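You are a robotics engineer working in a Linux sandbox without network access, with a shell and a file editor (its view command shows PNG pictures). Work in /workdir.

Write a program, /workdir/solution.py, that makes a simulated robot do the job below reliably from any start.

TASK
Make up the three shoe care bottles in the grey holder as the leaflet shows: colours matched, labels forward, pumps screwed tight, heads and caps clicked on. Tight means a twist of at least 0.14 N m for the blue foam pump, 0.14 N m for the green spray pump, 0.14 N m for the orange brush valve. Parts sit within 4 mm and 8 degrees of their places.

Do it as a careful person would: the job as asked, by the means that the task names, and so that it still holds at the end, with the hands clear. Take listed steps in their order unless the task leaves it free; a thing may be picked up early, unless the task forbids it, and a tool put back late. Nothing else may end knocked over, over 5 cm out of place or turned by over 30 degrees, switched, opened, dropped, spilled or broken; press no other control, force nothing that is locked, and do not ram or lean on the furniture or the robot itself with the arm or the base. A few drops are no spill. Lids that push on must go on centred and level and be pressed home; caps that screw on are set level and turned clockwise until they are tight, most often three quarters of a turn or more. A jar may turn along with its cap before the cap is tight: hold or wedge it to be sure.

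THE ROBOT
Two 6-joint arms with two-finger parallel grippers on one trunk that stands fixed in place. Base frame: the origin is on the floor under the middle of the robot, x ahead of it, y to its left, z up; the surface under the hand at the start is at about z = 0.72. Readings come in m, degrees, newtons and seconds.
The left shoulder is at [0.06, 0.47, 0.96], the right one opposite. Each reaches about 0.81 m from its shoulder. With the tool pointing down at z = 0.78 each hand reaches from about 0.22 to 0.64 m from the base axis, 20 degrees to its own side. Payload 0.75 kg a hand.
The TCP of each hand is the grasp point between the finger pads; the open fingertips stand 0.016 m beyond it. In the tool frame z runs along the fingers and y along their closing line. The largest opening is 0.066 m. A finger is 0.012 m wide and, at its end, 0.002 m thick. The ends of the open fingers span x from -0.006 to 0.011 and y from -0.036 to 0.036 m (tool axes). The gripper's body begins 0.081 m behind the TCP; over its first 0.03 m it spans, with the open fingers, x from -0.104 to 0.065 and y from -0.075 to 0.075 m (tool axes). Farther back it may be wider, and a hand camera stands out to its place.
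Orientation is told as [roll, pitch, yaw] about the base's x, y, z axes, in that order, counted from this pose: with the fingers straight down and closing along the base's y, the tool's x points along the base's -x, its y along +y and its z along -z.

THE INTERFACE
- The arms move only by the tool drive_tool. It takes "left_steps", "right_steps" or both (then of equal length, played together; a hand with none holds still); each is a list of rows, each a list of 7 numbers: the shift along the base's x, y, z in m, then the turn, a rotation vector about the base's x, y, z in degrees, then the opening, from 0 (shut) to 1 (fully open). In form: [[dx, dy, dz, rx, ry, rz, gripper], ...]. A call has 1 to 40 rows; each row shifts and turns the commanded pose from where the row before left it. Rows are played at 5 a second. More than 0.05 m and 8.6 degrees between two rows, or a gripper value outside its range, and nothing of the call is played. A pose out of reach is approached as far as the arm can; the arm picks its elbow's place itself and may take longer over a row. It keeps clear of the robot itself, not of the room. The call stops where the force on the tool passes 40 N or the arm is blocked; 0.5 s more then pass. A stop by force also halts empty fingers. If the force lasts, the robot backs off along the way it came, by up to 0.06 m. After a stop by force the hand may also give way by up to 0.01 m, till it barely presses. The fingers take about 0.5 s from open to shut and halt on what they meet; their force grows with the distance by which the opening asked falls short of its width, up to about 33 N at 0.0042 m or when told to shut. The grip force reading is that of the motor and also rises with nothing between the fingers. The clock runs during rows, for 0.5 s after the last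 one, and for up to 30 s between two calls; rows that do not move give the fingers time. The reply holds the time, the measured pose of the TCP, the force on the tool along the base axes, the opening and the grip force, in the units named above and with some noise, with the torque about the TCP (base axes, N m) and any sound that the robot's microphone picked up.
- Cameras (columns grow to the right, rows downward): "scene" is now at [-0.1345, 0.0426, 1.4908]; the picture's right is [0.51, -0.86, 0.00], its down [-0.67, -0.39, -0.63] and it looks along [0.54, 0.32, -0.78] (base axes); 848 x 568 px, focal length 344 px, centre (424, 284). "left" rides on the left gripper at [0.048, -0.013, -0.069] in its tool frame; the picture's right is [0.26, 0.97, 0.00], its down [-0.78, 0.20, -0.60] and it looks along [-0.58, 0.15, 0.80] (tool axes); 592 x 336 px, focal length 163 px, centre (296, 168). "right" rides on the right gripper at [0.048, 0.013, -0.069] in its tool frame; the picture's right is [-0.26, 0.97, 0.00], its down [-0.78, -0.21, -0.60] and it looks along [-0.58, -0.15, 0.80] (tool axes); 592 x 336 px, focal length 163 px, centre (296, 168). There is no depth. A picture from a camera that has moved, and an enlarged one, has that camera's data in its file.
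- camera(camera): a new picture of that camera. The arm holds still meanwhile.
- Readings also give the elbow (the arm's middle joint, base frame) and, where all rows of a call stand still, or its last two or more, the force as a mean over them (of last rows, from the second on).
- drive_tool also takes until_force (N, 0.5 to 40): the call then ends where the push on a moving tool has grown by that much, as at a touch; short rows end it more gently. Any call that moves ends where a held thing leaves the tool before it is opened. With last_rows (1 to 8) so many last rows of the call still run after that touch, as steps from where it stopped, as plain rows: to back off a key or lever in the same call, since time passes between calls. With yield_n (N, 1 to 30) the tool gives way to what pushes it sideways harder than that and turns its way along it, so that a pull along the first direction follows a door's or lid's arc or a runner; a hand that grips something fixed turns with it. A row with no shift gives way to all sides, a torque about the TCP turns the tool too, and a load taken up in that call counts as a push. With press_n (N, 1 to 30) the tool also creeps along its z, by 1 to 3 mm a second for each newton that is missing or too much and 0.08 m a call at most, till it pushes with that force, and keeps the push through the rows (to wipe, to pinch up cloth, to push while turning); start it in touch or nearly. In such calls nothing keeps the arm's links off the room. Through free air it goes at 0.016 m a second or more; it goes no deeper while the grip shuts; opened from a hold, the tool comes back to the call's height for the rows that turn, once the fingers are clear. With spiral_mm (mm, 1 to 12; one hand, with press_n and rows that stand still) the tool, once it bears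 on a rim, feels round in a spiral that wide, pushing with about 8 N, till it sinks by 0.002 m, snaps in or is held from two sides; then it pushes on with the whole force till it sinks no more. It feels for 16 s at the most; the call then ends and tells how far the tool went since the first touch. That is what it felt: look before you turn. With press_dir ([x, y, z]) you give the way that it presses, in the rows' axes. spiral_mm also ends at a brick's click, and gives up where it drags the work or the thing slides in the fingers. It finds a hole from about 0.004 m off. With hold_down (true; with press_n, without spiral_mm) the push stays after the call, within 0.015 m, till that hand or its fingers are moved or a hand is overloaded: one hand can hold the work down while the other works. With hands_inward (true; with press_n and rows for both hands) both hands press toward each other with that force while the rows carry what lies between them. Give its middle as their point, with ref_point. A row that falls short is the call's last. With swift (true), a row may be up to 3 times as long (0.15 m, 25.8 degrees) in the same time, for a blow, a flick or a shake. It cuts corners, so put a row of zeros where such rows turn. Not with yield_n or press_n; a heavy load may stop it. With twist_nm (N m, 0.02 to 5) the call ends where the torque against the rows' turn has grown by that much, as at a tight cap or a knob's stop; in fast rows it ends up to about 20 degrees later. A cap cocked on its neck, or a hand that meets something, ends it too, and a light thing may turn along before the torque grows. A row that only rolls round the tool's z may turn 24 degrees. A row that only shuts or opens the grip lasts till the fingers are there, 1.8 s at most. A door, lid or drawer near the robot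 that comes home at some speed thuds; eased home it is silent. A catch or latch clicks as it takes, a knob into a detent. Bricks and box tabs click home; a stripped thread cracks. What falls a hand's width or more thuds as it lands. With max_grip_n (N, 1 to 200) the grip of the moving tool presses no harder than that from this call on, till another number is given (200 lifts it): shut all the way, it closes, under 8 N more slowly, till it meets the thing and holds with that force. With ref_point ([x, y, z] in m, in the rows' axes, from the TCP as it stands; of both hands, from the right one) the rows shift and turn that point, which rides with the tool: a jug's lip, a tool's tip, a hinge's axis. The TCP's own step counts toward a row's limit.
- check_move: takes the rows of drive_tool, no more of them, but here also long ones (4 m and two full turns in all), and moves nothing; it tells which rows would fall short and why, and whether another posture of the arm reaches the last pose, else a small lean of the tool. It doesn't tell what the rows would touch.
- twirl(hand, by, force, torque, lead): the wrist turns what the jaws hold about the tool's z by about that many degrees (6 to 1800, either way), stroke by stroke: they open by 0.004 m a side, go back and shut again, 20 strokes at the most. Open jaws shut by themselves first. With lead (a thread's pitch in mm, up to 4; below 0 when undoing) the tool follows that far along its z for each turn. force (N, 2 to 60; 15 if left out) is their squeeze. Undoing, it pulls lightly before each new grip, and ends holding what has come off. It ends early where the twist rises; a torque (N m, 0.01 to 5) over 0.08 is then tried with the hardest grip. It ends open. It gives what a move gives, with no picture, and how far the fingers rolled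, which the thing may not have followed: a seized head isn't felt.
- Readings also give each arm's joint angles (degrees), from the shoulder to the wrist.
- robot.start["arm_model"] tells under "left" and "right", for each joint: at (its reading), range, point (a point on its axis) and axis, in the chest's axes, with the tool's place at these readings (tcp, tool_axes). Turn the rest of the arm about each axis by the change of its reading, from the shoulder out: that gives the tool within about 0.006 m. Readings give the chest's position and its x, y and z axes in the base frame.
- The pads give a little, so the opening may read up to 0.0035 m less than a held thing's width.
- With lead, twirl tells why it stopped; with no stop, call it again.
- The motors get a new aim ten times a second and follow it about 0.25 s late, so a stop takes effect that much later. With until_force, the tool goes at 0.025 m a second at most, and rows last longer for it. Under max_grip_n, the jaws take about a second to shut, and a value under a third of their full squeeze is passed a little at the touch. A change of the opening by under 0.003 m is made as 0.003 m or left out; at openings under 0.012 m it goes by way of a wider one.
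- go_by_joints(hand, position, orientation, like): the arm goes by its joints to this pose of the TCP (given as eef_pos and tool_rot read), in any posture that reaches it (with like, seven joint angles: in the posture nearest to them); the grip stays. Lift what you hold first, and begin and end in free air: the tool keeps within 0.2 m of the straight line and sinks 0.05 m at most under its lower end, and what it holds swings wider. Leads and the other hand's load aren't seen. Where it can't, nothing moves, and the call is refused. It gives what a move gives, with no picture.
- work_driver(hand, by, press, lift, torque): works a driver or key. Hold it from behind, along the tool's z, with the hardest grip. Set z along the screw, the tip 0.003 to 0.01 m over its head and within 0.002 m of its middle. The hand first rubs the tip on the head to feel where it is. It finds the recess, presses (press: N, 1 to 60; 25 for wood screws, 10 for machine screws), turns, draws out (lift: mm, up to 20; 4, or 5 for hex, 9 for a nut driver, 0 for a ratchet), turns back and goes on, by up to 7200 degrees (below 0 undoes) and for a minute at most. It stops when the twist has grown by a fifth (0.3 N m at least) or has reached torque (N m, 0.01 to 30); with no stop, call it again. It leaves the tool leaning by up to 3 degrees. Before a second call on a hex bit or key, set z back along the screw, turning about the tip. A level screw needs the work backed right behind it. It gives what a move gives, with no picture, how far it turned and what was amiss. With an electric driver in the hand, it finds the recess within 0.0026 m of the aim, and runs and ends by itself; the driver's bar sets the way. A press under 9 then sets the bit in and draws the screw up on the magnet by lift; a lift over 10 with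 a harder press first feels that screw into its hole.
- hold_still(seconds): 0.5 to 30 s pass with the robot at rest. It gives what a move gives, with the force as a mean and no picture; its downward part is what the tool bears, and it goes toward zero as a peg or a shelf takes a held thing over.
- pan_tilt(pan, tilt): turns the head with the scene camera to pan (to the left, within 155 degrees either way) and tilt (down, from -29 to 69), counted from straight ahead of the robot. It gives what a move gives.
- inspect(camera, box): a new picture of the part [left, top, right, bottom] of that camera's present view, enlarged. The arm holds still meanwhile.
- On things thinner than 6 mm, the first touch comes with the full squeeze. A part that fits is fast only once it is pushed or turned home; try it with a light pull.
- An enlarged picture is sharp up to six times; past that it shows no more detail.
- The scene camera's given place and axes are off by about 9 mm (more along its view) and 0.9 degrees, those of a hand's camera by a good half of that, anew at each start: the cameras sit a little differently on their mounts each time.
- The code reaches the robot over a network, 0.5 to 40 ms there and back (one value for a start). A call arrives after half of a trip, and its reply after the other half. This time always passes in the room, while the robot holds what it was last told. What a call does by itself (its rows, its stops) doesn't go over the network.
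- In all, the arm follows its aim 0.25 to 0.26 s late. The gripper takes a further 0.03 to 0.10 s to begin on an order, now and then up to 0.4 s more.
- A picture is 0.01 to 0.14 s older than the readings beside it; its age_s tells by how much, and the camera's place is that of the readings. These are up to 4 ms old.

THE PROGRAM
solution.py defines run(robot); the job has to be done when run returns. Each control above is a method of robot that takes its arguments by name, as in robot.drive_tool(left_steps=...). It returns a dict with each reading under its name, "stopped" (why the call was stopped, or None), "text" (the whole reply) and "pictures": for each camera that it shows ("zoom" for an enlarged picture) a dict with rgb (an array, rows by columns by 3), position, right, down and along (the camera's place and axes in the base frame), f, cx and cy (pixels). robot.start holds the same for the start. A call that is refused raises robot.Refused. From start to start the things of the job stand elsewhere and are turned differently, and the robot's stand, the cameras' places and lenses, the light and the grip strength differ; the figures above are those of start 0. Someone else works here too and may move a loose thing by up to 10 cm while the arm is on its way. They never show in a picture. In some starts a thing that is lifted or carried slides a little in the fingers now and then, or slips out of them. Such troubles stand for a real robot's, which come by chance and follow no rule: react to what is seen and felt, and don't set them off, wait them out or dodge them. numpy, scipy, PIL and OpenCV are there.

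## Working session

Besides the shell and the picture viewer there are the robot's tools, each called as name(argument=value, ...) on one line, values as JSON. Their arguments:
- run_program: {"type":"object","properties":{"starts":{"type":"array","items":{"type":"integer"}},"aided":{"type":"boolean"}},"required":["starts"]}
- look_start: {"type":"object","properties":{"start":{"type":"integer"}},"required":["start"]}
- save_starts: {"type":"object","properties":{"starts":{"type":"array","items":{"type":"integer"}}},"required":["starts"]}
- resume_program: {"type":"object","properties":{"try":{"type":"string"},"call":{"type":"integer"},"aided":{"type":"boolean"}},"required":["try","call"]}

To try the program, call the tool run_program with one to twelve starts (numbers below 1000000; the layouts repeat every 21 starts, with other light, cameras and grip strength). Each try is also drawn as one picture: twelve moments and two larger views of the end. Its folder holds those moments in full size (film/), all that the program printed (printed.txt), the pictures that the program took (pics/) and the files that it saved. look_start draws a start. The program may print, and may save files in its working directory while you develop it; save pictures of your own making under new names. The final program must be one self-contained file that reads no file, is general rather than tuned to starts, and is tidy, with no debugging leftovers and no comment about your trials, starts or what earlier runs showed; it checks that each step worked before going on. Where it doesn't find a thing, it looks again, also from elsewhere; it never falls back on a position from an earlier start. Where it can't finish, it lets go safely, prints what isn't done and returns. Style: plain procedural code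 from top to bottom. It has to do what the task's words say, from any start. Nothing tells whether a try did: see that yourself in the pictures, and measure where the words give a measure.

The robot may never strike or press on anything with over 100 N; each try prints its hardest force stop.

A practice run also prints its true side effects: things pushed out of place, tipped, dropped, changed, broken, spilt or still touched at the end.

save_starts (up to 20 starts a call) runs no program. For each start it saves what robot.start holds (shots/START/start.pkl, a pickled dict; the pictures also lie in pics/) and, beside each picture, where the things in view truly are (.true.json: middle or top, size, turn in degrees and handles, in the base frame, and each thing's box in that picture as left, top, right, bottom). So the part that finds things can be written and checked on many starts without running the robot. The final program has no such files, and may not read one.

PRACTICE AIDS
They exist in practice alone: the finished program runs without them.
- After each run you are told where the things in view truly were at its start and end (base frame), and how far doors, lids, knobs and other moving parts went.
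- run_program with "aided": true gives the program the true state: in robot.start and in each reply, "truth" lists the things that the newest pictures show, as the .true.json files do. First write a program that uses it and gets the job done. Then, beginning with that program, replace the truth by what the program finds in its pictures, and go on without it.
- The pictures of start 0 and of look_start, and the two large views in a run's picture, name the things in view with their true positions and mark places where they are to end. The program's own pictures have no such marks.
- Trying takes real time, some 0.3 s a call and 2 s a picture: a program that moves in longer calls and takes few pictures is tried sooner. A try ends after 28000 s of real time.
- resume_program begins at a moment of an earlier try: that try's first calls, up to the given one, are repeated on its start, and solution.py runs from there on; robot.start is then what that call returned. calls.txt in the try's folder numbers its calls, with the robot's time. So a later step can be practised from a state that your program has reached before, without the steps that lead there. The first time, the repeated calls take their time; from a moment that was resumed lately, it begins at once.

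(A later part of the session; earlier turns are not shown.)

run_program(starts=[46,47,48,49,50,51,52,53,54,55,56,62])

```text
start 46: the program ran to its end; ended at 2048 s after 924 calls; force stops 0; side effects: none; picture: runs/030_start46/film.png
truly, at the start (base frame, m): blue bottle middle [0.448, 0.22, 0.771], turned 143.0 degrees; green bottle middle [0.555, 0.22, 0.771], turned -1.0 degrees; orange bottle middle [0.361, 0.241, 0.771], turned 84.0 degrees; blue foam pump middle [0.585, -0.237, 0.737], turned 176.0 degrees; blue foam head middle [0.38, -0.276, 0.729], turned -176.0 degrees; pale blue cap middle [0.358, 0.078, 0.74], turned -42.0 degrees; green spray pump middle [0.343, -0.111, 0.736], turned 107.0 degrees; green spray button middle [0.411, -0.014, 0.729], turned -59.0 degrees; pale green cap middle [0.406, -0.323, 0.74], turned 82.0 degrees; orange brush valve middle [0.521, -0.131, 0.737], turned 27.0 degrees; orange brush head middle [0.409, 0.149, 0.731], turned -69.0 degrees; pale orange cap middle [0.338, 0.005, 0.74], turned -131.0 degrees; neutral polish lid middle [0.62, -0.15, 0.74], turned -80.0 degrees; neutral polish tin middle [0.62, -0.15, 0.731], turned -80.0 degrees; yellow tray middle [0.455, 0.405, 0.731], turned -90.0 degrees
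truly, at the end (base frame, m): blue bottle middle [0.253, 0.443, 0.741], turned 162.0 degrees; green bottle middle [0.518, 0.03, 0.777], turned -92.0 degrees; orange bottle middle [0.518, -0.045, 0.777], turned -92.0 degrees; blue foam pump middle [0.263, 0.473, 0.741], turned -18.0 degrees; blue foam head middle [0.38, -0.276, 0.729], turned -176.0 degrees; pale blue cap middle [0.358, 0.078, 0.74], turned -42.0 degrees; green spray pump middle [0.518, 0.03, 0.803], turned 94.0 degrees; green spray button middle [0.411, -0.014, 0.729], turned -59.0 degrees; pale green cap middle [0.406, -0.323, 0.74], turned 82.0 degrees; orange brush valve middle [0.518, -0.045, 0.803], turned -123.0 degrees; orange brush head middle [0.409, 0.149, 0.731], turned -69.0 degrees; pale orange cap middle [0.338, 0.005, 0.74], turned -131.0 degrees; dryer dial middle [0.576, -0.55, 0.988], turned to 0.0 degrees (shut 0.0, open 180.0); dryer start key middle [0.582, -0.638, 0.996], slid to -0.0 (shut 0.0, open 0.004); dryer door middle [0.58, -0.467, 0.844], turned to 0.0 degrees (shut 0.0, open 110.0); yellow tray middle [0.455, 0.405, 0.731], turned -90.0 degrees
truly, parts that move: dryer door turns from 0 (shut) to 110 (open) degrees: 0 at the start, 0 to 0 on the way, 0 at the end; dryer dial turns from 0 (shut) to 180 (open) degrees: 0 at the start, 0 to 0 on the way, 0 at the end; dryer start key slides from 0 (shut) to 4 (open) mm: -0 at the start, -0 to -0 on the way, -0 at the end; top drawer slides from 0 (shut) to 575 (open) mm: 0 at the start, 0 to 0 on the way, 0 at the end
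Setback: the blue pump did not come up with the hand.
Setback: there is less room round the blue pump than it seemed.
Setback: the blue pump slipped out of the fingers.
Looking for the blue bottle.
Looking for the blue pump.
Setback: not found: blue bottle, blue pump.
Looking for the blue bottle.
Looking for the blue pump.
Setback: not found: blue pump.
Looking for the blue pump.
Setback: not found: blue pump.
Looking for the blue pump.
Setback: not found: blue pump.
Looking for the blue pump.
Setback: not found: blue pump.
Looking for the blue pump.
Setback: not found: blue pump.
Looking for the blue pump.
Setback: not found: blue pump.
Not done: blue bottle, blue pump, blue head, green head, orange head, blue cap, green cap, orange cap.

start 47: the program ran to its end; ended at 1479 s after 850 calls; force stops 0; side effects: none; picture: runs/030_start47/film.png
truly, at the start (base frame, m): blue bottle middle [0.519, 0.31, 0.771], turned 132.0 degrees; green bottle middle [0.406, 0.243, 0.771], turned -1.0 degrees; orange bottle middle [0.391, 0.123, 0.771], turned 131.0 degrees; blue foam pump middle [0.616, 0.084, 0.741], turned 64.0 degrees; blue foam head middle [0.321, 0.115, 0.729], turned 162.0 degrees; pale blue cap middle [0.324, 0.261, 0.74], turned -85.0 degrees; green spray pump middle [0.355, 0.006, 0.737], turned -115.0 degrees; green spray button middle [0.427, 0.021, 0.729], turned -84.0 degrees; pale green cap middle [0.35, -0.08, 0.74], turned 58.0 degrees; orange brush valve middle [0.359, -0.104, 0.736], turned 93.0 degrees; orange brush head middle [0.516, 0.244, 0.731], turned 124.0 degrees; pale orange cap middle [0.532, -0.088, 0.74], turned 168.0 degrees; yellow tray middle [0.455, 0.455, 0.731], turned -90.0 degrees; neutral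 polish lid middle [0.62, -0.1, 0.74], turned -80.0 degrees; neutral polish tin middle [0.62, -0.1, 0.731], turned -80.0 degrees; spare plastic tub middle [0.71, 0.34, 0.751], turned -87.0 degrees
truly, at the end (base frame, m): blue bottle middle [0.518, 0.155, 0.777], turned -91.0 degrees; green bottle middle [0.518, 0.079, 0.777], turned -90.0 degrees; orange bottle middle [0.517, 0.005, 0.777], turned -90.0 degrees; blue foam pump middle [0.518, 0.155, 0.803], turned 97.0 degrees; pale blue cap middle [0.518, 0.155, 0.853], turned 26.0 degrees; green spray pump middle [0.518, 0.079, 0.803], turned -178.0 degrees; pale green cap middle [0.518, 0.079, 0.853], turned 138.0 degrees; orange brush valve middle [0.517, 0.005, 0.803], turned 83.0 degrees; orange brush head middle [0.517, 0.005, 0.854], turned 174.0 degrees; pale orange cap middle [0.517, 0.005, 0.853], turned 13.0 degrees; dryer dial middle [0.576, -0.5, 0.988], turned to 0.0 degrees (shut 0.0, open 180.0); dryer start key middle [0.582, -0.588, 0.996], slid to -0.0 (shut 0.0, open 0.004); yellow tray middle [0.455, 0.455, 0.731], turned -90.0 degrees; dryer door middle [0.58, -0.417, 0.844], turned to 0.0 degrees (shut 0.0, open 110.0)
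truly, parts that move: dryer door turns from 0 (shut) to 110 (open) degrees: 0 at the start, 0 to 0 on the way, 0 at the end; dryer dial turns from 0 (shut) to 180 (open) degrees: 0 at the start, 0 to 0 on the way, 0 at the end; dryer start key slides from 0 (shut) to 4 (open) mm: -0 at the start, -0 to -0 on the way, -0 at the end; top drawer slides from 0 (shut) to 575 (open) mm: 0 at the start, 0 to 0 on the way, 0 at the end
Setback: the orange cap slipped out of the fingers.
Looking for the orange cap.
All three bottles are made up.

start 48: the program ran to its end; ended at 1938 s after 1081 calls; force stops 0; side effects: none; picture: runs/030_start48/film.png
truly, at the start (base frame, m): blue bottle middle [0.524, 0.24, 0.771], turned 107.0 degrees; green bottle middle [0.411, 0.032, 0.771], turned 135.0 degrees; orange bottle middle [0.415, 0.186, 0.771], turned -112.0 degrees; blue foam pump middle [0.415, -0.151, 0.737], turned -19.0 degrees; blue foam head middle [0.572, -0.256, 0.729], turned 30.0 degrees; pale blue cap middle [0.426, -0.044, 0.74], turned 28.0 degrees; green spray pump middle [0.573, -0.06, 0.737], turned -176.0 degrees; green spray button middle [0.51, -0.129, 0.729], turned -82.0 degrees; pale green cap middle [0.509, -0.273, 0.74], turned 48.0 degrees; orange brush valve middle [0.602, 0.067, 0.74], turned -6.0 degrees; orange brush head middle [0.449, -0.296, 0.731], turned 139.0 degrees; pale orange cap middle [0.357, -0.041, 0.74], turned -96.0 degrees; yellow tray middle [0.455, 0.405, 0.731], turned -90.0 degrees
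truly, at the end (base frame, m): blue bottle middle [0.518, 0.106, 0.777], turned -90.0 degrees; green bottle middle [0.518, 0.03, 0.777], turned -90.0 degrees; orange bottle middle [0.517, -0.046, 0.777], turned -90.0 degrees; blue foam pump middle [0.518, 0.106, 0.803], turned -146.0 degrees; pale blue cap middle [0.518, 0.106, 0.853], turned 64.0 degrees; green spray pump middle [0.518, 0.03, 0.803], turned -116.0 degrees; pale green cap middle [0.518, 0.03, 0.853], turned 79.0 degrees; orange brush valve middle [0.517, -0.046, 0.803], turned -124.0 degrees; orange brush head middle [0.517, -0.046, 0.854], turned 94.0 degrees; pale orange cap middle [0.517, -0.046, 0.853], turned -154.0 degrees; dryer dial middle [0.576, -0.55, 0.988], turned to 0.0 degrees (shut 0.0, open 180.0); dryer start key middle [0.582, -0.638, 0.996], slid to -0.0 (shut 0.0, open 0.004); dryer door middle [0.58, -0.467, 0.844], turned to 0.0 degrees (shut 0.0, open 110.0); yellow tray middle [0.455, 0.405, 0.731], turned -90.0 degrees
truly, parts that move: dryer dial turns from 0 (shut) to 180 (open) degrees: 0 at the start, 0 to 0 on the way, 0 at the end; dryer start key slides from 0 (shut) to 4 (open) mm: -0 at the start, -0 to -0 on the way, -0 at the end; dryer door turns from 0 (shut) to 110 (open) degrees: 0 at the start, 0 to 0 on the way, 0 at the end; top drawer slides from 0 (shut) to 575 (open) mm: 0 at the start, 0 to 0 on the way, 0 at the end; second drawer slides from 0 (shut) to 575 (open) mm: 0 at the start, 0 to 0 on the way, 0 at the end
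Looking for the green pump.
Setback: the green pump did not come up with the hand.
Looking for the green pump.
Setback: the blue head slipped out of the fingers.
Looking for the blue head.
All three bottles are made up.

start 49: the program ran to its end; ended at 1758 s after 987 calls; force stops 0; side effects: none; picture: runs/030_start49/film.png
truly, at the start (base frame, m): blue bottle middle [0.397, 0.179, 0.771], turned 150.0 degrees; green bottle middle [0.362, 0.311, 0.771], turned -89.0 degrees; orange bottle middle [0.326, 0.096, 0.771], turned -48.0 degrees; blue foam pump middle [0.52, 0.071, 0.737], turned 175.0 degrees; blue foam head middle [0.366, -0.084, 0.729], turned -126.0 degrees; pale blue cap middle [0.305, 0.196, 0.74], turned 51.0 degrees; green spray pump middle [0.33, -0.238, 0.737], turned 88.0 degrees; green spray button middle [0.276, -0.06, 0.729], turned -174.0 degrees; pale green cap middle [0.397, -0.239, 0.74], turned -20.0 degrees; orange brush valve middle [0.411, 0.098, 0.737], turned 7.0 degrees; orange brush head middle [0.518, -0.185, 0.731], turned -134.0 degrees; pale orange cap middle [0.353, -0.02, 0.74], turned 125.0 degrees; neutral polish lid middle [0.57, -0.1, 0.74], turned -80.0 degrees; neutral polish tin middle [0.57, -0.1, 0.731], turned -80.0 degrees; yellow tray middle [0.405, 0.455, 0.731], turned -90.0 degrees; black polish lid middle [0.66, -0.13, 0.74], turned -110.0 degrees
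truly, at the end (base frame, m): blue bottle middle [0.469, 0.154, 0.777], turned -90.0 degrees; green bottle middle [0.467, 0.08, 0.777], turned -90.0 degrees; orange bottle middle [0.467, 0.006, 0.777], turned -90.0 degrees; blue foam pump middle [0.469, 0.154, 0.803], turned -106.0 degrees; pale blue cap middle [0.469, 0.154, 0.853], turned 172.0 degrees; green spray pump middle [0.467, 0.08, 0.803], turned -71.0 degrees; pale green cap middle [0.467, 0.08, 0.853], turned -65.0 degrees; orange brush valve middle [0.467, 0.006, 0.803], turned 104.0 degrees; orange brush head middle [0.467, 0.006, 0.854], turned 166.0 degrees; pale orange cap middle [0.467, 0.006, 0.853], turned 168.0 degrees; dryer dial middle [0.526, -0.5, 0.988], turned to 0.0 degrees (shut 0.0, open 180.0); dryer start key middle [0.532, -0.588, 0.996], slid to -0.0 (shut 0.0, open 0.004); dryer door middle [0.53, -0.417, 0.844], turned to 0.0 degrees (shut 0.0, open 110.0); yellow tray middle [0.405, 0.455, 0.731], turned -90.0 degrees; sponge middle [0.58, 0.52, 0.736]
truly, parts that move: dryer door turns from 0 (shut) to 110 (open) degrees: 0 at the start, 0 to 0 on the way, 0 at the end; dryer dial turns from 0 (shut) to 180 (open) degrees: 0 at the start, 0 to 0 on the way, 0 at the end; dryer start key slides from 0 (shut) to 4 (open) mm: -0 at the start, -0 to -0 on the way, -0 at the end; top drawer slides from 0 (shut) to 575 (open) mm: 0 at the start, 0 to 0 on the way, 0 at the end; second drawer slides from 0 (shut) to 575 (open) mm: 0 at the start, 0 to 0 on the way, 0 at the end
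Setback: the green pump slipped out of the fingers.
Looking for the green pump.
Setback: the orange cap is not where it was.
Looking for the orange cap.
Setback: the orange head is not where it was.
Looking for the orange head.
All three bottles are made up.

start 50: the program ran to its end; ended at 1689 s after 974 calls; force stops 0; side effects: none; picture: runs/030_start50/film.png
truly, at the start (base frame, m): blue bottle middle [0.346, 0.223, 0.771], turned 89.0 degrees; green bottle middle [0.373, 0.285, 0.771], turned 4.0 degrees; orange bottle middle [0.457, 0.357, 0.771], turned -32.0 degrees; blue foam pump middle [0.321, -0.014, 0.737], turned -175.0 degrees; blue foam head middle [0.345, 0.152, 0.729], turned -24.0 degrees; pale blue cap middle [0.355, 0.08, 0.74], turned -103.0 degrees; green spray pump middle [0.267, -0.092, 0.737], turned -94.0 degrees; green spray button middle [0.408, 0.215, 0.729], turned -118.0 degrees; pale green cap middle [0.396, -0.191, 0.74], turned -74.0 degrees; orange brush valve middle [0.519, 0.131, 0.737], turned 173.0 degrees; orange brush head middle [0.457, -0.161, 0.731], turned 138.0 degrees; pale orange cap middle [0.257, 0.058, 0.74], turned 153.0 degrees; yellow tray middle [0.405, 0.505, 0.731], turned -90.0 degrees; spare plastic tub middle [0.66, 0.39, 0.751], turned -87.0 degrees; neutral polish lid middle [0.57, -0.05, 0.74], turned -80.0 degrees; neutral polish tin middle [0.57, -0.05, 0.731], turned -80.0 degrees
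truly, at the end (base frame, m): blue bottle middle [0.468, 0.206, 0.777], turned -91.0 degrees; green bottle middle [0.468, 0.129, 0.777], turned -90.0 degrees; orange bottle middle [0.468, 0.055, 0.777], turned -90.0 degrees; blue foam pump middle [0.468, 0.206, 0.803], turned 90.0 degrees; pale blue cap middle [0.468, 0.206, 0.853], turned 165.0 degrees; green spray pump middle [0.468, 0.129, 0.803], turned -159.0 degrees; pale green cap middle [0.468, 0.129, 0.853], turned -103.0 degrees; orange brush valve middle [0.468, 0.055, 0.803], turned 159.0 degrees; pale orange cap middle [0.468, 0.055, 0.853], turned 77.0 degrees; dryer dial middle [0.526, -0.45, 0.988], turned to 0.0 degrees (shut 0.0, open 180.0); dryer start key middle [0.532, -0.538, 0.996], slid to -0.0 (shut 0.0, open 0.004); yellow tray middle [0.405, 0.505, 0.731], turned -90.0 degrees; dryer door middle [0.53, -0.367, 0.844], turned to 0.0 degrees (shut 0.0, open 110.0); sponge middle [0.58, 0.57, 0.736]
truly, parts that move: dryer dial turns from 0 (shut) to 180 (open) degrees: 0 at the start, 0 to 0 on the way, 0 at the end; dryer start key slides from 0 (shut) to 4 (open) mm: -0 at the start, -0 to -0 on the way, -0 at the end; dryer door turns from 0 (shut) to 110 (open) degrees: 0 at the start, 0 to 0 on the way, 0 at the end; top drawer slides from 0 (shut) to 575 (open) mm: 0 at the start, 0 to 0 on the way, 0 at the end
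All three bottles are made up.

start 51: the program ran to its end; ended at 1546 s after 895 calls; force stops 0; side effects: none; picture: runs/030_start51/film.png
truly, at the start (base frame, m): blue bottle middle [0.366, 0.198, 0.771], turned 150.0 degrees; green bottle middle [0.482, 0.202, 0.771], turned -14.0 degrees; orange bottle middle [0.295, 0.154, 0.771], turned 22.0 degrees; blue foam pump middle [0.325, -0.129, 0.736], turned 101.0 degrees; blue foam head middle [0.493, -0.191, 0.729], turned -123.0 degrees; pale blue cap middle [0.394, 0.11, 0.74], turned 44.0 degrees; green spray pump middle [0.395, -0.314, 0.737], turned -35.0 degrees; green spray button middle [0.414, -0.175, 0.729], turned -32.0 degrees; pale green cap middle [0.338, -0.335, 0.74], turned 18.0 degrees; orange brush valve middle [0.343, -0.197, 0.736], turned -56.0 degrees; orange brush head middle [0.425, 0.176, 0.731], turned -179.0 degrees; pale orange cap middle [0.337, -0.05, 0.74], turned -109.0 degrees; neutral polish lid middle [0.57, -0.2, 0.74], turned -80.0 degrees; neutral polish tin middle [0.57, -0.2, 0.731], turned -80.0 degrees; dryer door middle [0.53, -0.517, 0.844], turned to 0.0 degrees (shut 0.0, open 110.0); dryer dial middle [0.526, -0.6, 0.988], turned to 0.0 degrees (shut 0.0, open 180.0)
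truly, at the end (base frame, m): blue bottle middle [0.467, 0.056, 0.777], turned -90.0 degrees; green bottle middle [0.467, -0.02, 0.777], turned -90.0 degrees; orange bottle middle [0.468, -0.095, 0.777], turned -90.0 degrees; blue foam pump middle [0.467, 0.056, 0.803], turned 179.0 degrees; pale blue cap middle [0.467, 0.056, 0.853], turned -14.0 degrees; green spray pump middle [0.467, -0.02, 0.803], turned -121.0 degrees; pale green cap middle [0.467, -0.02, 0.853], turned -71.0 degrees; orange brush valve middle [0.468, -0.095, 0.803], turned -2.0 degrees; orange brush head middle [0.468, -0.095, 0.854], turned -152.0 degrees; pale orange cap middle [0.468, -0.095, 0.853], turned -136.0 degrees; dryer dial middle [0.526, -0.6, 0.988], turned to 0.0 degrees (shut 0.0, open 180.0); dryer door middle [0.53, -0.517, 0.844], turned to 0.0 degrees (shut 0.0, open 110.0); yellow tray middle [0.405, 0.355, 0.731], turned -90.0 degrees; sponge middle [0.58, 0.42, 0.736]; care set leaflet middle [0.717, -0.539, 1.163], turned -107.0 degrees
truly, parts that move: dryer door turns from 0 (shut) to 110 (open) degrees: 0 at the start, 0 to 0 on the way, 0 at the end; dryer dial turns from 0 (shut) to 180 (open) degrees: 0 at the start, 0 to 0 on the way, 0 at the end; dryer start key slides from 0 (shut) to 4 (open) mm: -0 at the start, -0 to -0 on the way, -0 at the end; top drawer slides from 0 (shut) to 575 (open) mm: 0 at the start, 0 to 0 on the way, 0 at the end
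All three bottles are made up.

start 52: the program ran to its end; ended at 1749 s after 994 calls; force stops 0; side effects: none; picture: runs/030_start52/film.png
truly, at the start (base frame, m): blue bottle middle [0.447, 0.095, 0.771], turned 176.0 degrees; green bottle middle [0.561, 0.245, 0.771], turned -113.0 degrees; orange bottle middle [0.454, 0.243, 0.771], turned -155.0 degrees; blue foam pump middle [0.548, -0.151, 0.737], turned 175.0 degrees; blue foam head middle [0.574, -0.24, 0.729], turned -103.0 degrees; pale blue cap middle [0.632, -0.253, 0.74], turned -34.0 degrees; green spray pump middle [0.427, -0.236, 0.737], turned 9.0 degrees; green spray button middle [0.391, 0.187, 0.729], turned -115.0 degrees; pale green cap middle [0.404, -0.107, 0.74], turned 154.0 degrees; orange brush valve middle [0.395, 0.018, 0.737], turned -176.0 degrees; orange brush head middle [0.399, 0.137, 0.731], turned -91.0 degrees; pale orange cap middle [0.491, -0.022, 0.74], turned -155.0 degrees; dryer door middle [0.63, -0.467, 0.844], turned to 0.0 degrees (shut 0.0, open 110.0); neutral polish lid middle [0.67, -0.15, 0.74], turned -80.0 degrees; yellow tray middle [0.505, 0.405, 0.731], turned -90.0 degrees; neutral polish tin middle [0.67, -0.15, 0.731], turned -80.0 degrees
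truly, at the end (base frame, m): blue bottle middle [0.567, 0.106, 0.777], turned -90.0 degrees; green bottle middle [0.567, 0.03, 0.777], turned -90.0 degrees; orange bottle middle [0.567, -0.046, 0.777], turned -90.0 degrees; blue foam pump middle [0.567, 0.106, 0.803], turned -163.0 degrees; pale blue cap middle [0.567, 0.106, 0.853], turned 28.0 degrees; green spray pump middle [0.567, 0.03, 0.803], turned -121.0 degrees; pale green cap middle [0.567, 0.03, 0.853], turned -176.0 degrees; orange brush valve middle [0.567, -0.046, 0.803], turned -179.0 degrees; orange brush head middle [0.567, -0.046, 0.854], turned -63.0 degrees; pale orange cap middle [0.567, -0.046, 0.853], turned -107.0 degrees; dryer dial middle [0.626, -0.55, 0.988], turned to 0.0 degrees (shut 0.0, open 180.0); dryer start key middle [0.632, -0.638, 0.996], slid to -0.0 (shut 0.0, open 0.004); yellow tray middle [0.505, 0.405, 0.731], turned -90.0 degrees; dryer door middle [0.63, -0.467, 0.844], turned to 0.0 degrees (shut 0.0, open 110.0)
truly, parts that move: dryer door turns from 0 (shut) to 110 (open) degrees: 0 at the start, 0 to 0 on the way, 0 at the end; dryer dial turns from 0 (shut) to 180 (open) degrees: 0 at the start, 0 to 0 on the way, 0 at the end; dryer start key slides from 0 (shut) to 4 (open) mm: -0 at the start, -0 to -0 on the way, -0 at the end; top drawer slides from 0 (shut) to 575 (open) mm: 0 at the start, 0 to 0 on the way, 0 at the end
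All three bottles are made up.

start 53: the program ran to its end; ended at 1750 s after 1020 calls; force stops 0; side effects: none; picture: runs/030_start53/film.png
truly, at the start (base frame, m): blue bottle middle [0.415, 0.106, 0.771], turned -146.0 degrees; green bottle middle [0.469, 0.193, 0.771], turned 78.0 degrees; orange bottle middle [0.398, 0.235, 0.771], turned 20.0 degrees; blue foam pump middle [0.419, -0.283, 0.737], turned -177.0 degrees; blue foam head middle [0.387, -0.121, 0.729], turned -64.0 degrees; pale blue cap middle [0.343, 0.076, 0.74], turned -18.0 degrees; green spray pump middle [0.618, -0.068, 0.736], turned -44.0 degrees; green spray button middle [0.564, -0.329, 0.729], turned 58.0 degrees; pale green cap middle [0.33, -0.019, 0.74], turned -113.0 degrees; orange brush valve middle [0.393, -0.128, 0.744], turned 53.0 degrees; orange brush head middle [0.346, 0.142, 0.731], turned -145.0 degrees; pale orange cap middle [0.43, -0.046, 0.74], turned -89.0 degrees; yellow tray middle [0.455, 0.405, 0.731], turned -90.0 degrees; neutral polish lid middle [0.618, -0.151, 0.74], turned -79.0 degrees
truly, at the end (base frame, m): blue bottle middle [0.518, 0.104, 0.777], turned -90.0 degrees; green bottle middle [0.517, 0.03, 0.777], turned -90.0 degrees; orange bottle middle [0.518, -0.045, 0.777], turned -90.0 degrees; blue foam pump middle [0.518, 0.104, 0.803], turned 87.0 degrees; pale blue cap middle [0.518, 0.104, 0.853], turned 59.0 degrees; green spray pump middle [0.517, 0.03, 0.803], turned 178.0 degrees; pale green cap middle [0.517, 0.03, 0.853], turned -51.0 degrees; orange brush valve middle [0.518, -0.045, 0.803], turned 93.0 degrees; orange brush head middle [0.518, -0.045, 0.854], turned -84.0 degrees; pale orange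 cap middle [0.518, -0.045, 0.853], turned -42.0 degrees; dryer dial middle [0.576, -0.55, 0.988], turned to 0.0 degrees (shut 0.0, open 180.0); dryer start key middle [0.582, -0.638, 0.996], slid to -0.0 (shut 0.0, open 0.004); dryer door middle [0.58, -0.467, 0.844], turned to -0.0 degrees (shut 0.0, open 110.0); yellow tray middle [0.455, 0.405, 0.731], turned -90.0 degrees
truly, parts that move: dryer dial turns from 0 (shut) to 180 (open) degrees: 0 at the start, 0 to 0 on the way, 0 at the end; dryer door turns from 0 (shut) to 110 (open) degrees: 0 at the start, 0 to 0 on the way, -0 at the end; dryer start key slides from 0 (shut) to 4 (open) mm: -0 at the start, -0 to -0 on the way, -0 at the end; top drawer slides from 0 (shut) to 575 (open) mm: 0 at the start, 0 to 0 on the way, 0 at the end
Setback: the orange pump slipped out of the fingers.
Looking for the orange pump.
Setback: the green head slipped out of the fingers.
Looking for the green head.
All three bottles are made up.

start 54: the program ran to its end; ended at 1738 s after 986 calls; force stops 0; side effects: none; picture: runs/030_start54/film.png
truly, at the start (base frame, m): blue bottle middle [0.455, -0.052, 0.771], turned 168.0 degrees; green bottle middle [0.538, 0.219, 0.771], turned 117.0 degrees; orange bottle middle [0.451, 0.178, 0.771], turned 19.0 degrees; blue foam pump middle [0.568, 0.113, 0.734], turned -160.0 degrees; blue foam head middle [0.375, -0.005, 0.729], turned 120.0 degrees; pale blue cap middle [0.361, 0.177, 0.74], turned 8.0 degrees; green spray pump middle [0.375, 0.059, 0.737], turned -95.0 degrees; green spray button middle [0.399, -0.103, 0.729], turned -93.0 degrees; pale green cap middle [0.537, -0.277, 0.74], turned -45.0 degrees; orange brush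 valve middle [0.337, -0.134, 0.737], turned -43.0 degrees; orange brush head middle [0.505, -0.134, 0.731], turned 174.0 degrees; pale orange cap middle [0.449, 0.089, 0.74], turned -56.0 degrees; yellow tray middle [0.455, 0.405, 0.731], turned -90.0 degrees; grey cloth middle [0.707, 0.059, 0.722], its own corners [[0.572, 0.182, 0.722], [0.581, -0.067, 0.724], [0.833, -0.061, 0.722], [0.824, 0.189, 0.722]], 100% lying open; spare plastic tub middle [0.71, 0.29, 0.751], turned -87.0 degrees; neutral polish lid middle [0.62, -0.15, 0.74], turned -80.0 degrees
truly, at the end (base frame, m): blue bottle middle [0.518, 0.105, 0.777], turned -90.0 degrees; green bottle middle [0.518, 0.03, 0.777], turned -90.0 degrees; orange bottle middle [0.519, -0.045, 0.777], turned -90.0 degrees; blue foam pump middle [0.518, 0.105, 0.803], turned 88.0 degrees; pale blue cap middle [0.518, 0.105, 0.853], turned -81.0 degrees; green spray pump middle [0.518, 0.03, 0.803], turned 166.0 degrees; pale green cap middle [0.518, 0.03, 0.853], turned -33.0 degrees; orange brush valve middle [0.519, -0.045, 0.803], turned -175.0 degrees; pale orange cap middle [0.519, -0.045, 0.853], turned -116.0 degrees; dryer dial middle [0.576, -0.55, 0.988], turned to 0.0 degrees (shut 0.0, open 180.0); dryer start key middle [0.582, -0.638, 0.996], slid to -0.0 (shut 0.0, open 0.004); dryer door middle [0.58, -0.467, 0.844], turned to 0.0 degrees (shut 0.0, open 110.0); yellow tray middle [0.455, 0.405, 0.731], turned -90.0 degrees
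truly, parts that move: dryer dial turns from 0 (shut) to 180 (open) degrees: 0 at the start, 0 to 0 on the way, 0 at the end; dryer start key slides from 0 (shut) to 4 (open) mm: -0 at the start, -0 to -0 on the way, -0 at the end; dryer door turns from 0 (shut) to 110 (open) degrees: 0 at the start, 0 to 0 on the way, 0 at the end; top drawer slides from 0 (shut) to 575 (open) mm: 0 at the start, 0 to 0 on the way, 0 at the end
All three bottles are made up.

start 55: the program ran to its end; ended at 1560 s after 907 calls; force stops 0; side effects: none; picture: runs/030_start55/film.png
truly, at the start (base frame, m): blue bottle middle [0.306, -0.041, 0.771], turned -123.0 degrees; green bottle middle [0.491, 0.185, 0.771], turned 169.0 degrees; orange bottle middle [0.381, 0.101, 0.771], turned -120.0 degrees; blue foam pump middle [0.329, 0.075, 0.736], turned 4.0 degrees; blue foam head middle [0.387, -0.166, 0.729], turned -90.0 degrees; pale blue cap middle [0.372, 0.027, 0.74], turned 91.0 degrees; green spray pump middle [0.337, -0.316, 0.737], turned 141.0 degrees; green spray button middle [0.473, -0.304, 0.729], turned 34.0 degrees; pale green cap middle [0.297, 0.043, 0.74], turned 55.0 degrees; orange brush valve middle [0.332, -0.114, 0.737], turned 174.0 degrees; orange brush head middle [0.393, 0.195, 0.731], turned -70.0 degrees; pale orange cap middle [0.295, 0.117, 0.74], turned -176.0 degrees; dryer door middle [0.53, -0.517, 0.844], turned to 0.0 degrees (shut 0.0, open 110.0); dryer dial middle [0.526, -0.6, 0.988], turned to 0.0 degrees (shut 0.0, open 180.0); neutral polish lid middle [0.57, -0.2, 0.74], turned -80.0 degrees; neutral polish tin middle [0.57, -0.2, 0.731], turned -80.0 degrees
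truly, at the end (base frame, m): blue bottle middle [0.467, 0.055, 0.777], turned -90.0 degrees; green bottle middle [0.468, -0.02, 0.777], turned -91.0 degrees; orange bottle middle [0.468, -0.094, 0.777], turned -90.0 degrees; blue foam pump middle [0.467, 0.055, 0.803], turned -89.0 degrees; pale blue cap middle [0.467, 0.055, 0.853], turned 76.0 degrees; green spray pump middle [0.468, -0.02, 0.803], turned -166.0 degrees; pale green cap middle [0.468, -0.02, 0.853], turned -4.0 degrees; orange brush valve middle [0.468, -0.094, 0.803], turned 165.0 degrees; orange brush head middle [0.468, -0.094, 0.854], turned -144.0 degrees; pale orange cap middle [0.468, -0.094, 0.853], turned 94.0 degrees; dryer dial middle [0.526, -0.6, 0.988], turned to 0.0 degrees (shut 0.0, open 180.0); dryer door middle [0.53, -0.517, 0.844], turned to 0.0 degrees (shut 0.0, open 110.0); dryer start key middle [0.532, -0.688, 0.996], slid to -0.0 (shut 0.0, open 0.004); yellow tray middle [0.405, 0.355, 0.731], turned -90.0 degrees; sponge middle [0.58, 0.42, 0.736]
truly, parts that move: dryer door turns from 0 (shut) to 110 (open) degrees: 0 at the start, 0 to 0 on the way, 0 at the end; dryer dial turns from 0 (shut) to 180 (open) degrees: 0 at the start, 0 to 0 on the way, 0 at the end; dryer start key slides from 0 (shut) to 4 (open) mm: -0 at the start, -0 to -0 on the way, -0 at the end; top drawer slides from 0 (shut) to 575 (open) mm: 0 at the start, 0 to 0 on the way, 0 at the end
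Setback: the blue pump slipped out of the fingers.
Looking for the blue pump.
All three bottles are made up.

start 56: the program ran to its end; ended at 1849 s after 1096 calls; force stops 0; side effects: none; picture: runs/030_start56/film.png
truly, at the start (base frame, m): blue bottle middle [0.408, 0.221, 0.771], turned 164.0 degrees; green bottle middle [0.57, 0.233, 0.771], turned 52.0 degrees; orange bottle middle [0.483, 0.156, 0.771], turned -50.0 degrees; blue foam pump middle [0.529, -0.154, 0.737], turned -5.0 degrees; blue foam head middle [0.482, -0.277, 0.729], turned -180.0 degrees; pale blue cap middle [0.413, 0.146, 0.74], turned 4.0 degrees; green spray pump middle [0.468, 0.0, 0.741], turned -155.0 degrees; green spray button middle [0.381, 0.016, 0.729], turned 81.0 degrees; pale green cap middle [0.55, -0.326, 0.74], turned -47.0 degrees; orange brush valve middle [0.418, -0.101, 0.736], turned -93.0 degrees; orange brush head middle [0.45, 0.034, 0.731], turned 54.0 degrees; pale orange cap middle [0.368, -0.141, 0.74], turned 66.0 degrees; yellow tray middle [0.505, 0.405, 0.731], turned -90.0 degrees; neutral polish lid middle [0.67, -0.15, 0.74], turned -80.0 degrees; neutral polish tin middle [0.67, -0.15, 0.731], turned -80.0 degrees; dryer door middle [0.63, -0.467, 0.844], turned to 0.0 degrees (shut 0.0, open 110.0)
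truly, at the end (base frame, m): blue bottle middle [0.567, 0.105, 0.777], turned -90.0 degrees; green bottle middle [0.568, 0.029, 0.777], turned -90.0 degrees; orange bottle middle [0.568, -0.046, 0.777], turned -90.0 degrees; blue foam pump middle [0.567, 0.105, 0.803], turned 165.0 degrees; pale blue cap middle [0.567, 0.105, 0.853], turned 63.0 degrees; green spray pump middle [0.568, 0.029, 0.803], turned -94.0 degrees; pale green cap middle [0.568, 0.029, 0.853], turned -44.0 degrees; orange brush valve middle [0.568, -0.046, 0.803], turned -76.0 degrees; orange brush head middle [0.568, -0.046, 0.854], turned 41.0 degrees; pale orange cap middle [0.568, -0.046, 0.853], turned 160.0 degrees; dryer dial middle [0.626, -0.55, 0.988], turned to 0.0 degrees (shut 0.0, open 180.0); dryer start key middle [0.632, -0.638, 0.996], slid to -0.0 (shut 0.0, open 0.004); yellow tray middle [0.505, 0.405, 0.731], turned -90.0 degrees; dryer door middle [0.63, -0.467, 0.844], turned to 0.0 degrees (shut 0.0, open 110.0)
truly, parts that move: dryer door turns from 0 (shut) to 110 (open) degrees: 0 at the start, 0 to 0 on the way, 0 at the end; dryer dial turns from 0 (shut) to 180 (open) degrees: 0 at the start, 0 to 0 on the way, 0 at the end; dryer start key slides from 0 (shut) to 4 (open) mm: -0 at the start, -0 to -0 on the way, -0 at the end; top drawer slides from 0 (shut) to 575 (open) mm: 0 at the start, 0 to 0 on the way, 0 at the end
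All three bottles are made up.

start 62: the program ran to its end; ended at 1257 s after 679 calls; force stops 0; side effects: none; picture: runs/030_start62/film.png
truly, at the start (base frame, m): blue bottle middle [0.41, 0.204, 0.771], turned -75.0 degrees; green bottle middle [0.304, 0.112, 0.771], turned -136.0 degrees; orange bottle middle [0.376, 0.085, 0.771], turned -167.0 degrees; blue foam pump middle [0.381, -0.318, 0.737], turned 26.0 degrees; blue foam head middle [0.501, -0.298, 0.729], turned 14.0 degrees; pale blue cap middle [0.514, 0.2, 0.74], turned -122.0 degrees; green spray pump middle [0.466, -0.112, 0.764], turned 0.0 degrees; green spray button middle [0.39, -0.129, 0.729], turned 10.0 degrees; pale green cap middle [0.359, -0.077, 0.74], turned -78.0 degrees; orange brush valve middle [0.282, -0.326, 0.737], turned -131.0 degrees; orange brush head middle [0.371, 0.026, 0.731], turned -130.0 degrees; pale orange cap middle [0.321, -0.17, 0.74], turned -39.0 degrees; dryer door middle [0.53, -0.517, 0.844], turned to 0.0 degrees (shut 0.0, open 110.0); dryer dial middle [0.526, -0.6, 0.988], turned to 0.0 degrees (shut 0.0, open 180.0); neutral polish lid middle [0.57, -0.2, 0.74], turned -80.0 degrees; neutral polish tin middle [0.57, -0.2, 0.731], turned -80.0 degrees
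truly, at the end (base frame, m): blue bottle middle [0.468, 0.055, 0.777], turned -92.0 degrees; green bottle middle [0.468, -0.02, 0.777], turned -92.0 degrees; orange bottle middle [0.468, -0.095, 0.777], turned -92.0 degrees; blue foam pump middle [0.468, 0.055, 0.803], turned -152.0 degrees; blue foam head middle [0.531, -0.283, 0.729], turned 11.0 degrees; pale blue cap middle [0.514, 0.2, 0.74], turned -122.0 degrees; green spray pump middle [0.468, -0.02, 0.803], turned 178.0 degrees; green spray button middle [0.39, -0.129, 0.729], turned 10.0 degrees; pale green cap middle [0.359, -0.077, 0.74], turned -78.0 degrees; orange brush valve middle [0.468, -0.095, 0.803], turned 159.0 degrees; orange brush head middle [0.371, 0.026, 0.731], turned -130.0 degrees; pale orange cap middle [0.321, -0.17, 0.74], turned -39.0 degrees; dryer dial middle [0.526, -0.6, 0.988], turned to 0.0 degrees (shut 0.0, open 180.0); dryer door middle [0.53, -0.517, 0.844], turned to 0.0 degrees (shut 0.0, open 110.0); dryer start key middle [0.532, -0.688, 0.996], slid to -0.0 (shut 0.0, open 0.004); yellow tray middle [0.405, 0.355, 0.731], turned -90.0 degrees
truly, parts that move: dryer door turns from 0 (shut) to 110 (open) degrees: 0 at the start, 0 to 0 on the way, 0 at the end; dryer dial turns from 0 (shut) to 180 (open) degrees: 0 at the start, 0 to 0 on the way, 0 at the end; dryer start key slides from 0 (shut) to 4 (open) mm: -0 at the start, -0 to -0 on the way, -0 at the end; top drawer slides from 0 (shut) to 575 (open) mm: 0 at the start, 0 to 0 on the way, 0 at the end
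Setback: no clear path.
Setback: no clear path.
Setback: no clear path.
Setback: no clear path.
Setback: no clear path.
Setback: no clear path.
Setback: no clear path.
Setback: no clear path.
Not done: blue head, green head, orange head, blue cap, green cap, orange cap.
```

```bash
cd /workdir; grep -n "PLAN\|TROUBLE\|SEATED\|in hand\|screwed" runs/030_start46/log.txt | cut -c1-200 | head -50; grep -n "PLAN\|TROUBLE\|PINCH" runs/030_start62/log.txt | cut -c1-200 | tail -22
```

```text
60:PLAN orange pump right cost 11.4 relay  w 4.4 lean 18 18 t 71.0
83:in hand [-0.3 0.1 0.2 -0.1 -0.5 -0.3] 0.7226890756302521 119.0
109:PLAN blue bottle left cost 0.2 final  w 42.0 lean 20 20 t 149.3
129:in hand [1.3 -0.4 0.5 0.4 0.4 0.2] 0.915129151291513 271.0
170:SEATED blue bottle True 0.97 0.79 0.1 0.34
178:PLAN green bottle left cost 1.9 final  w 42.0 lean 30 30 t 224.3
206:in hand [1.9 0.5 -0 -0.8 0.6 0.1] 0.9538461538461539 130.0
301:SEATED green bottle True 0.93 1.01 0.3 0.41
310:PLAN orange bottle left cost 3.8 relay  w 42.0 lean 10 10 t 335.0
330:in hand [-0.3 0.2 0.3 -0.5 0.1 -0.2] 0.9315068493150684 146.0
357:PLAN orange bottle right cost 0.7 final  w 42.0 lean 30 30 t 394.7
379:in hand [0.5 0 0 -0.1 0.3 -0.1] 0.8466257668711656 163.0
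438:SEATED orange bottle True 0.98 0.23 -0.3 0.52
449:PLAN blue pump right cost 4.7 relay pinch w 4.4 lean 54 32 t 479.1
479:in hand [1.9 12.5 -0.8 -6.9 -1.6 10.6] 0.13202247191011235 324.0
486:TROUBLE the blue pump did not come up with the hand 
498:PLAN green pump right cost 1.7 final  w 35.2 lean 10 80 t 554.6
516:in hand [-1.1 -0.1 2.6 0.1 -1.8 -0.2] 0.7167235494880546 293.0
554:SEATED green pump True 0.9 0.31 5.1 0.15
669:screwed True -0.1
677:PLAN orange pump right cost 1.0 final  w 35.2 lean 40 50 t 779.4
702:in hand [-1.6 -0 1.1 -0.3 -0.9 -0.2] 0.776536312849162 179.0
738:SEATED orange pump True 0.82 0.27 5.4 0.26
836:screwed True -0.4
845:PLAN blue pump right cost 4.7 relay pinch w 12.8 lean 20 19 t 997.7
855:TROUBLE there is less room round the blue pump than it seemed 
867:PLAN blue pump right cost 4.4 relay pinch w 12.8 lean 19 12 t 1048.8
890:in hand [-0.5 0.6 -3.1 -0.6 6.2 6.5] 0.7397260273972602 292.0
921:PLAN blue pump left cost 1.6 final  w 35.2 lean 30 60 t 1140.5
940:in hand [-1 -0.1 2.5 -0.1 -4 -0.4] 0.6906906906906907 333.0
959:TROUBLE the blue pump slipped out of the fingers 
1012:TROUBLE not found: blue bottle, blue pump 
1065:TROUBLE not found: blue pump 
1112:TROUBLE not found: blue pump 
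1162:TROUBLE not found: blue pump 
1212:TROUBLE not found: blue pump 
1261:TROUBLE not found: blue pump 
1310:TROUBLE not found: blue pump 
64:PINCH green pump 5.9 None
65:PLAN green pump right cost 4.1 relay pinch w 4.4 lean 18 10 t 72.0
124:PLAN blue bottle left cost 0.2 final  w 42.0 lean 10 10 t 182.1
226:PLAN green bottle right cost 0.6 final  w 42.0 lean 20 20 t 271.4
359:PLAN orange bottle right cost 0.8 final  w 42.0 lean 30 30 t 384.1
483:PLAN blue pump right cost 2.1 final  w 35.2 lean 33 60 t 492.9
626:PLAN green pump right cost 1.1 final  w 35.2 lean 20 70 t 700.5
787:PLAN orange pump right cost 4.2 relay  w 35.2 lean 18 10 t 914.5
840:PLAN orange pump right cost 1.0 final  w 35.2 lean 40 50 t 984.5
992:PINCH blue head 5.3 None
993:PLAN blue head right cost 4.0 relay pinch w 20.6 lean 26 7 t 1184.6
1019:TROUBLE no clear path 
1020:TROUBLE no clear path 
1021:TROUBLE no clear path 
1022:TROUBLE no clear path 
1023:TROUBLE no clear path 
1024:TROUBLE no clear path 
1025:TROUBLE no clear path 
1026:TROUBLE no clear path 
```

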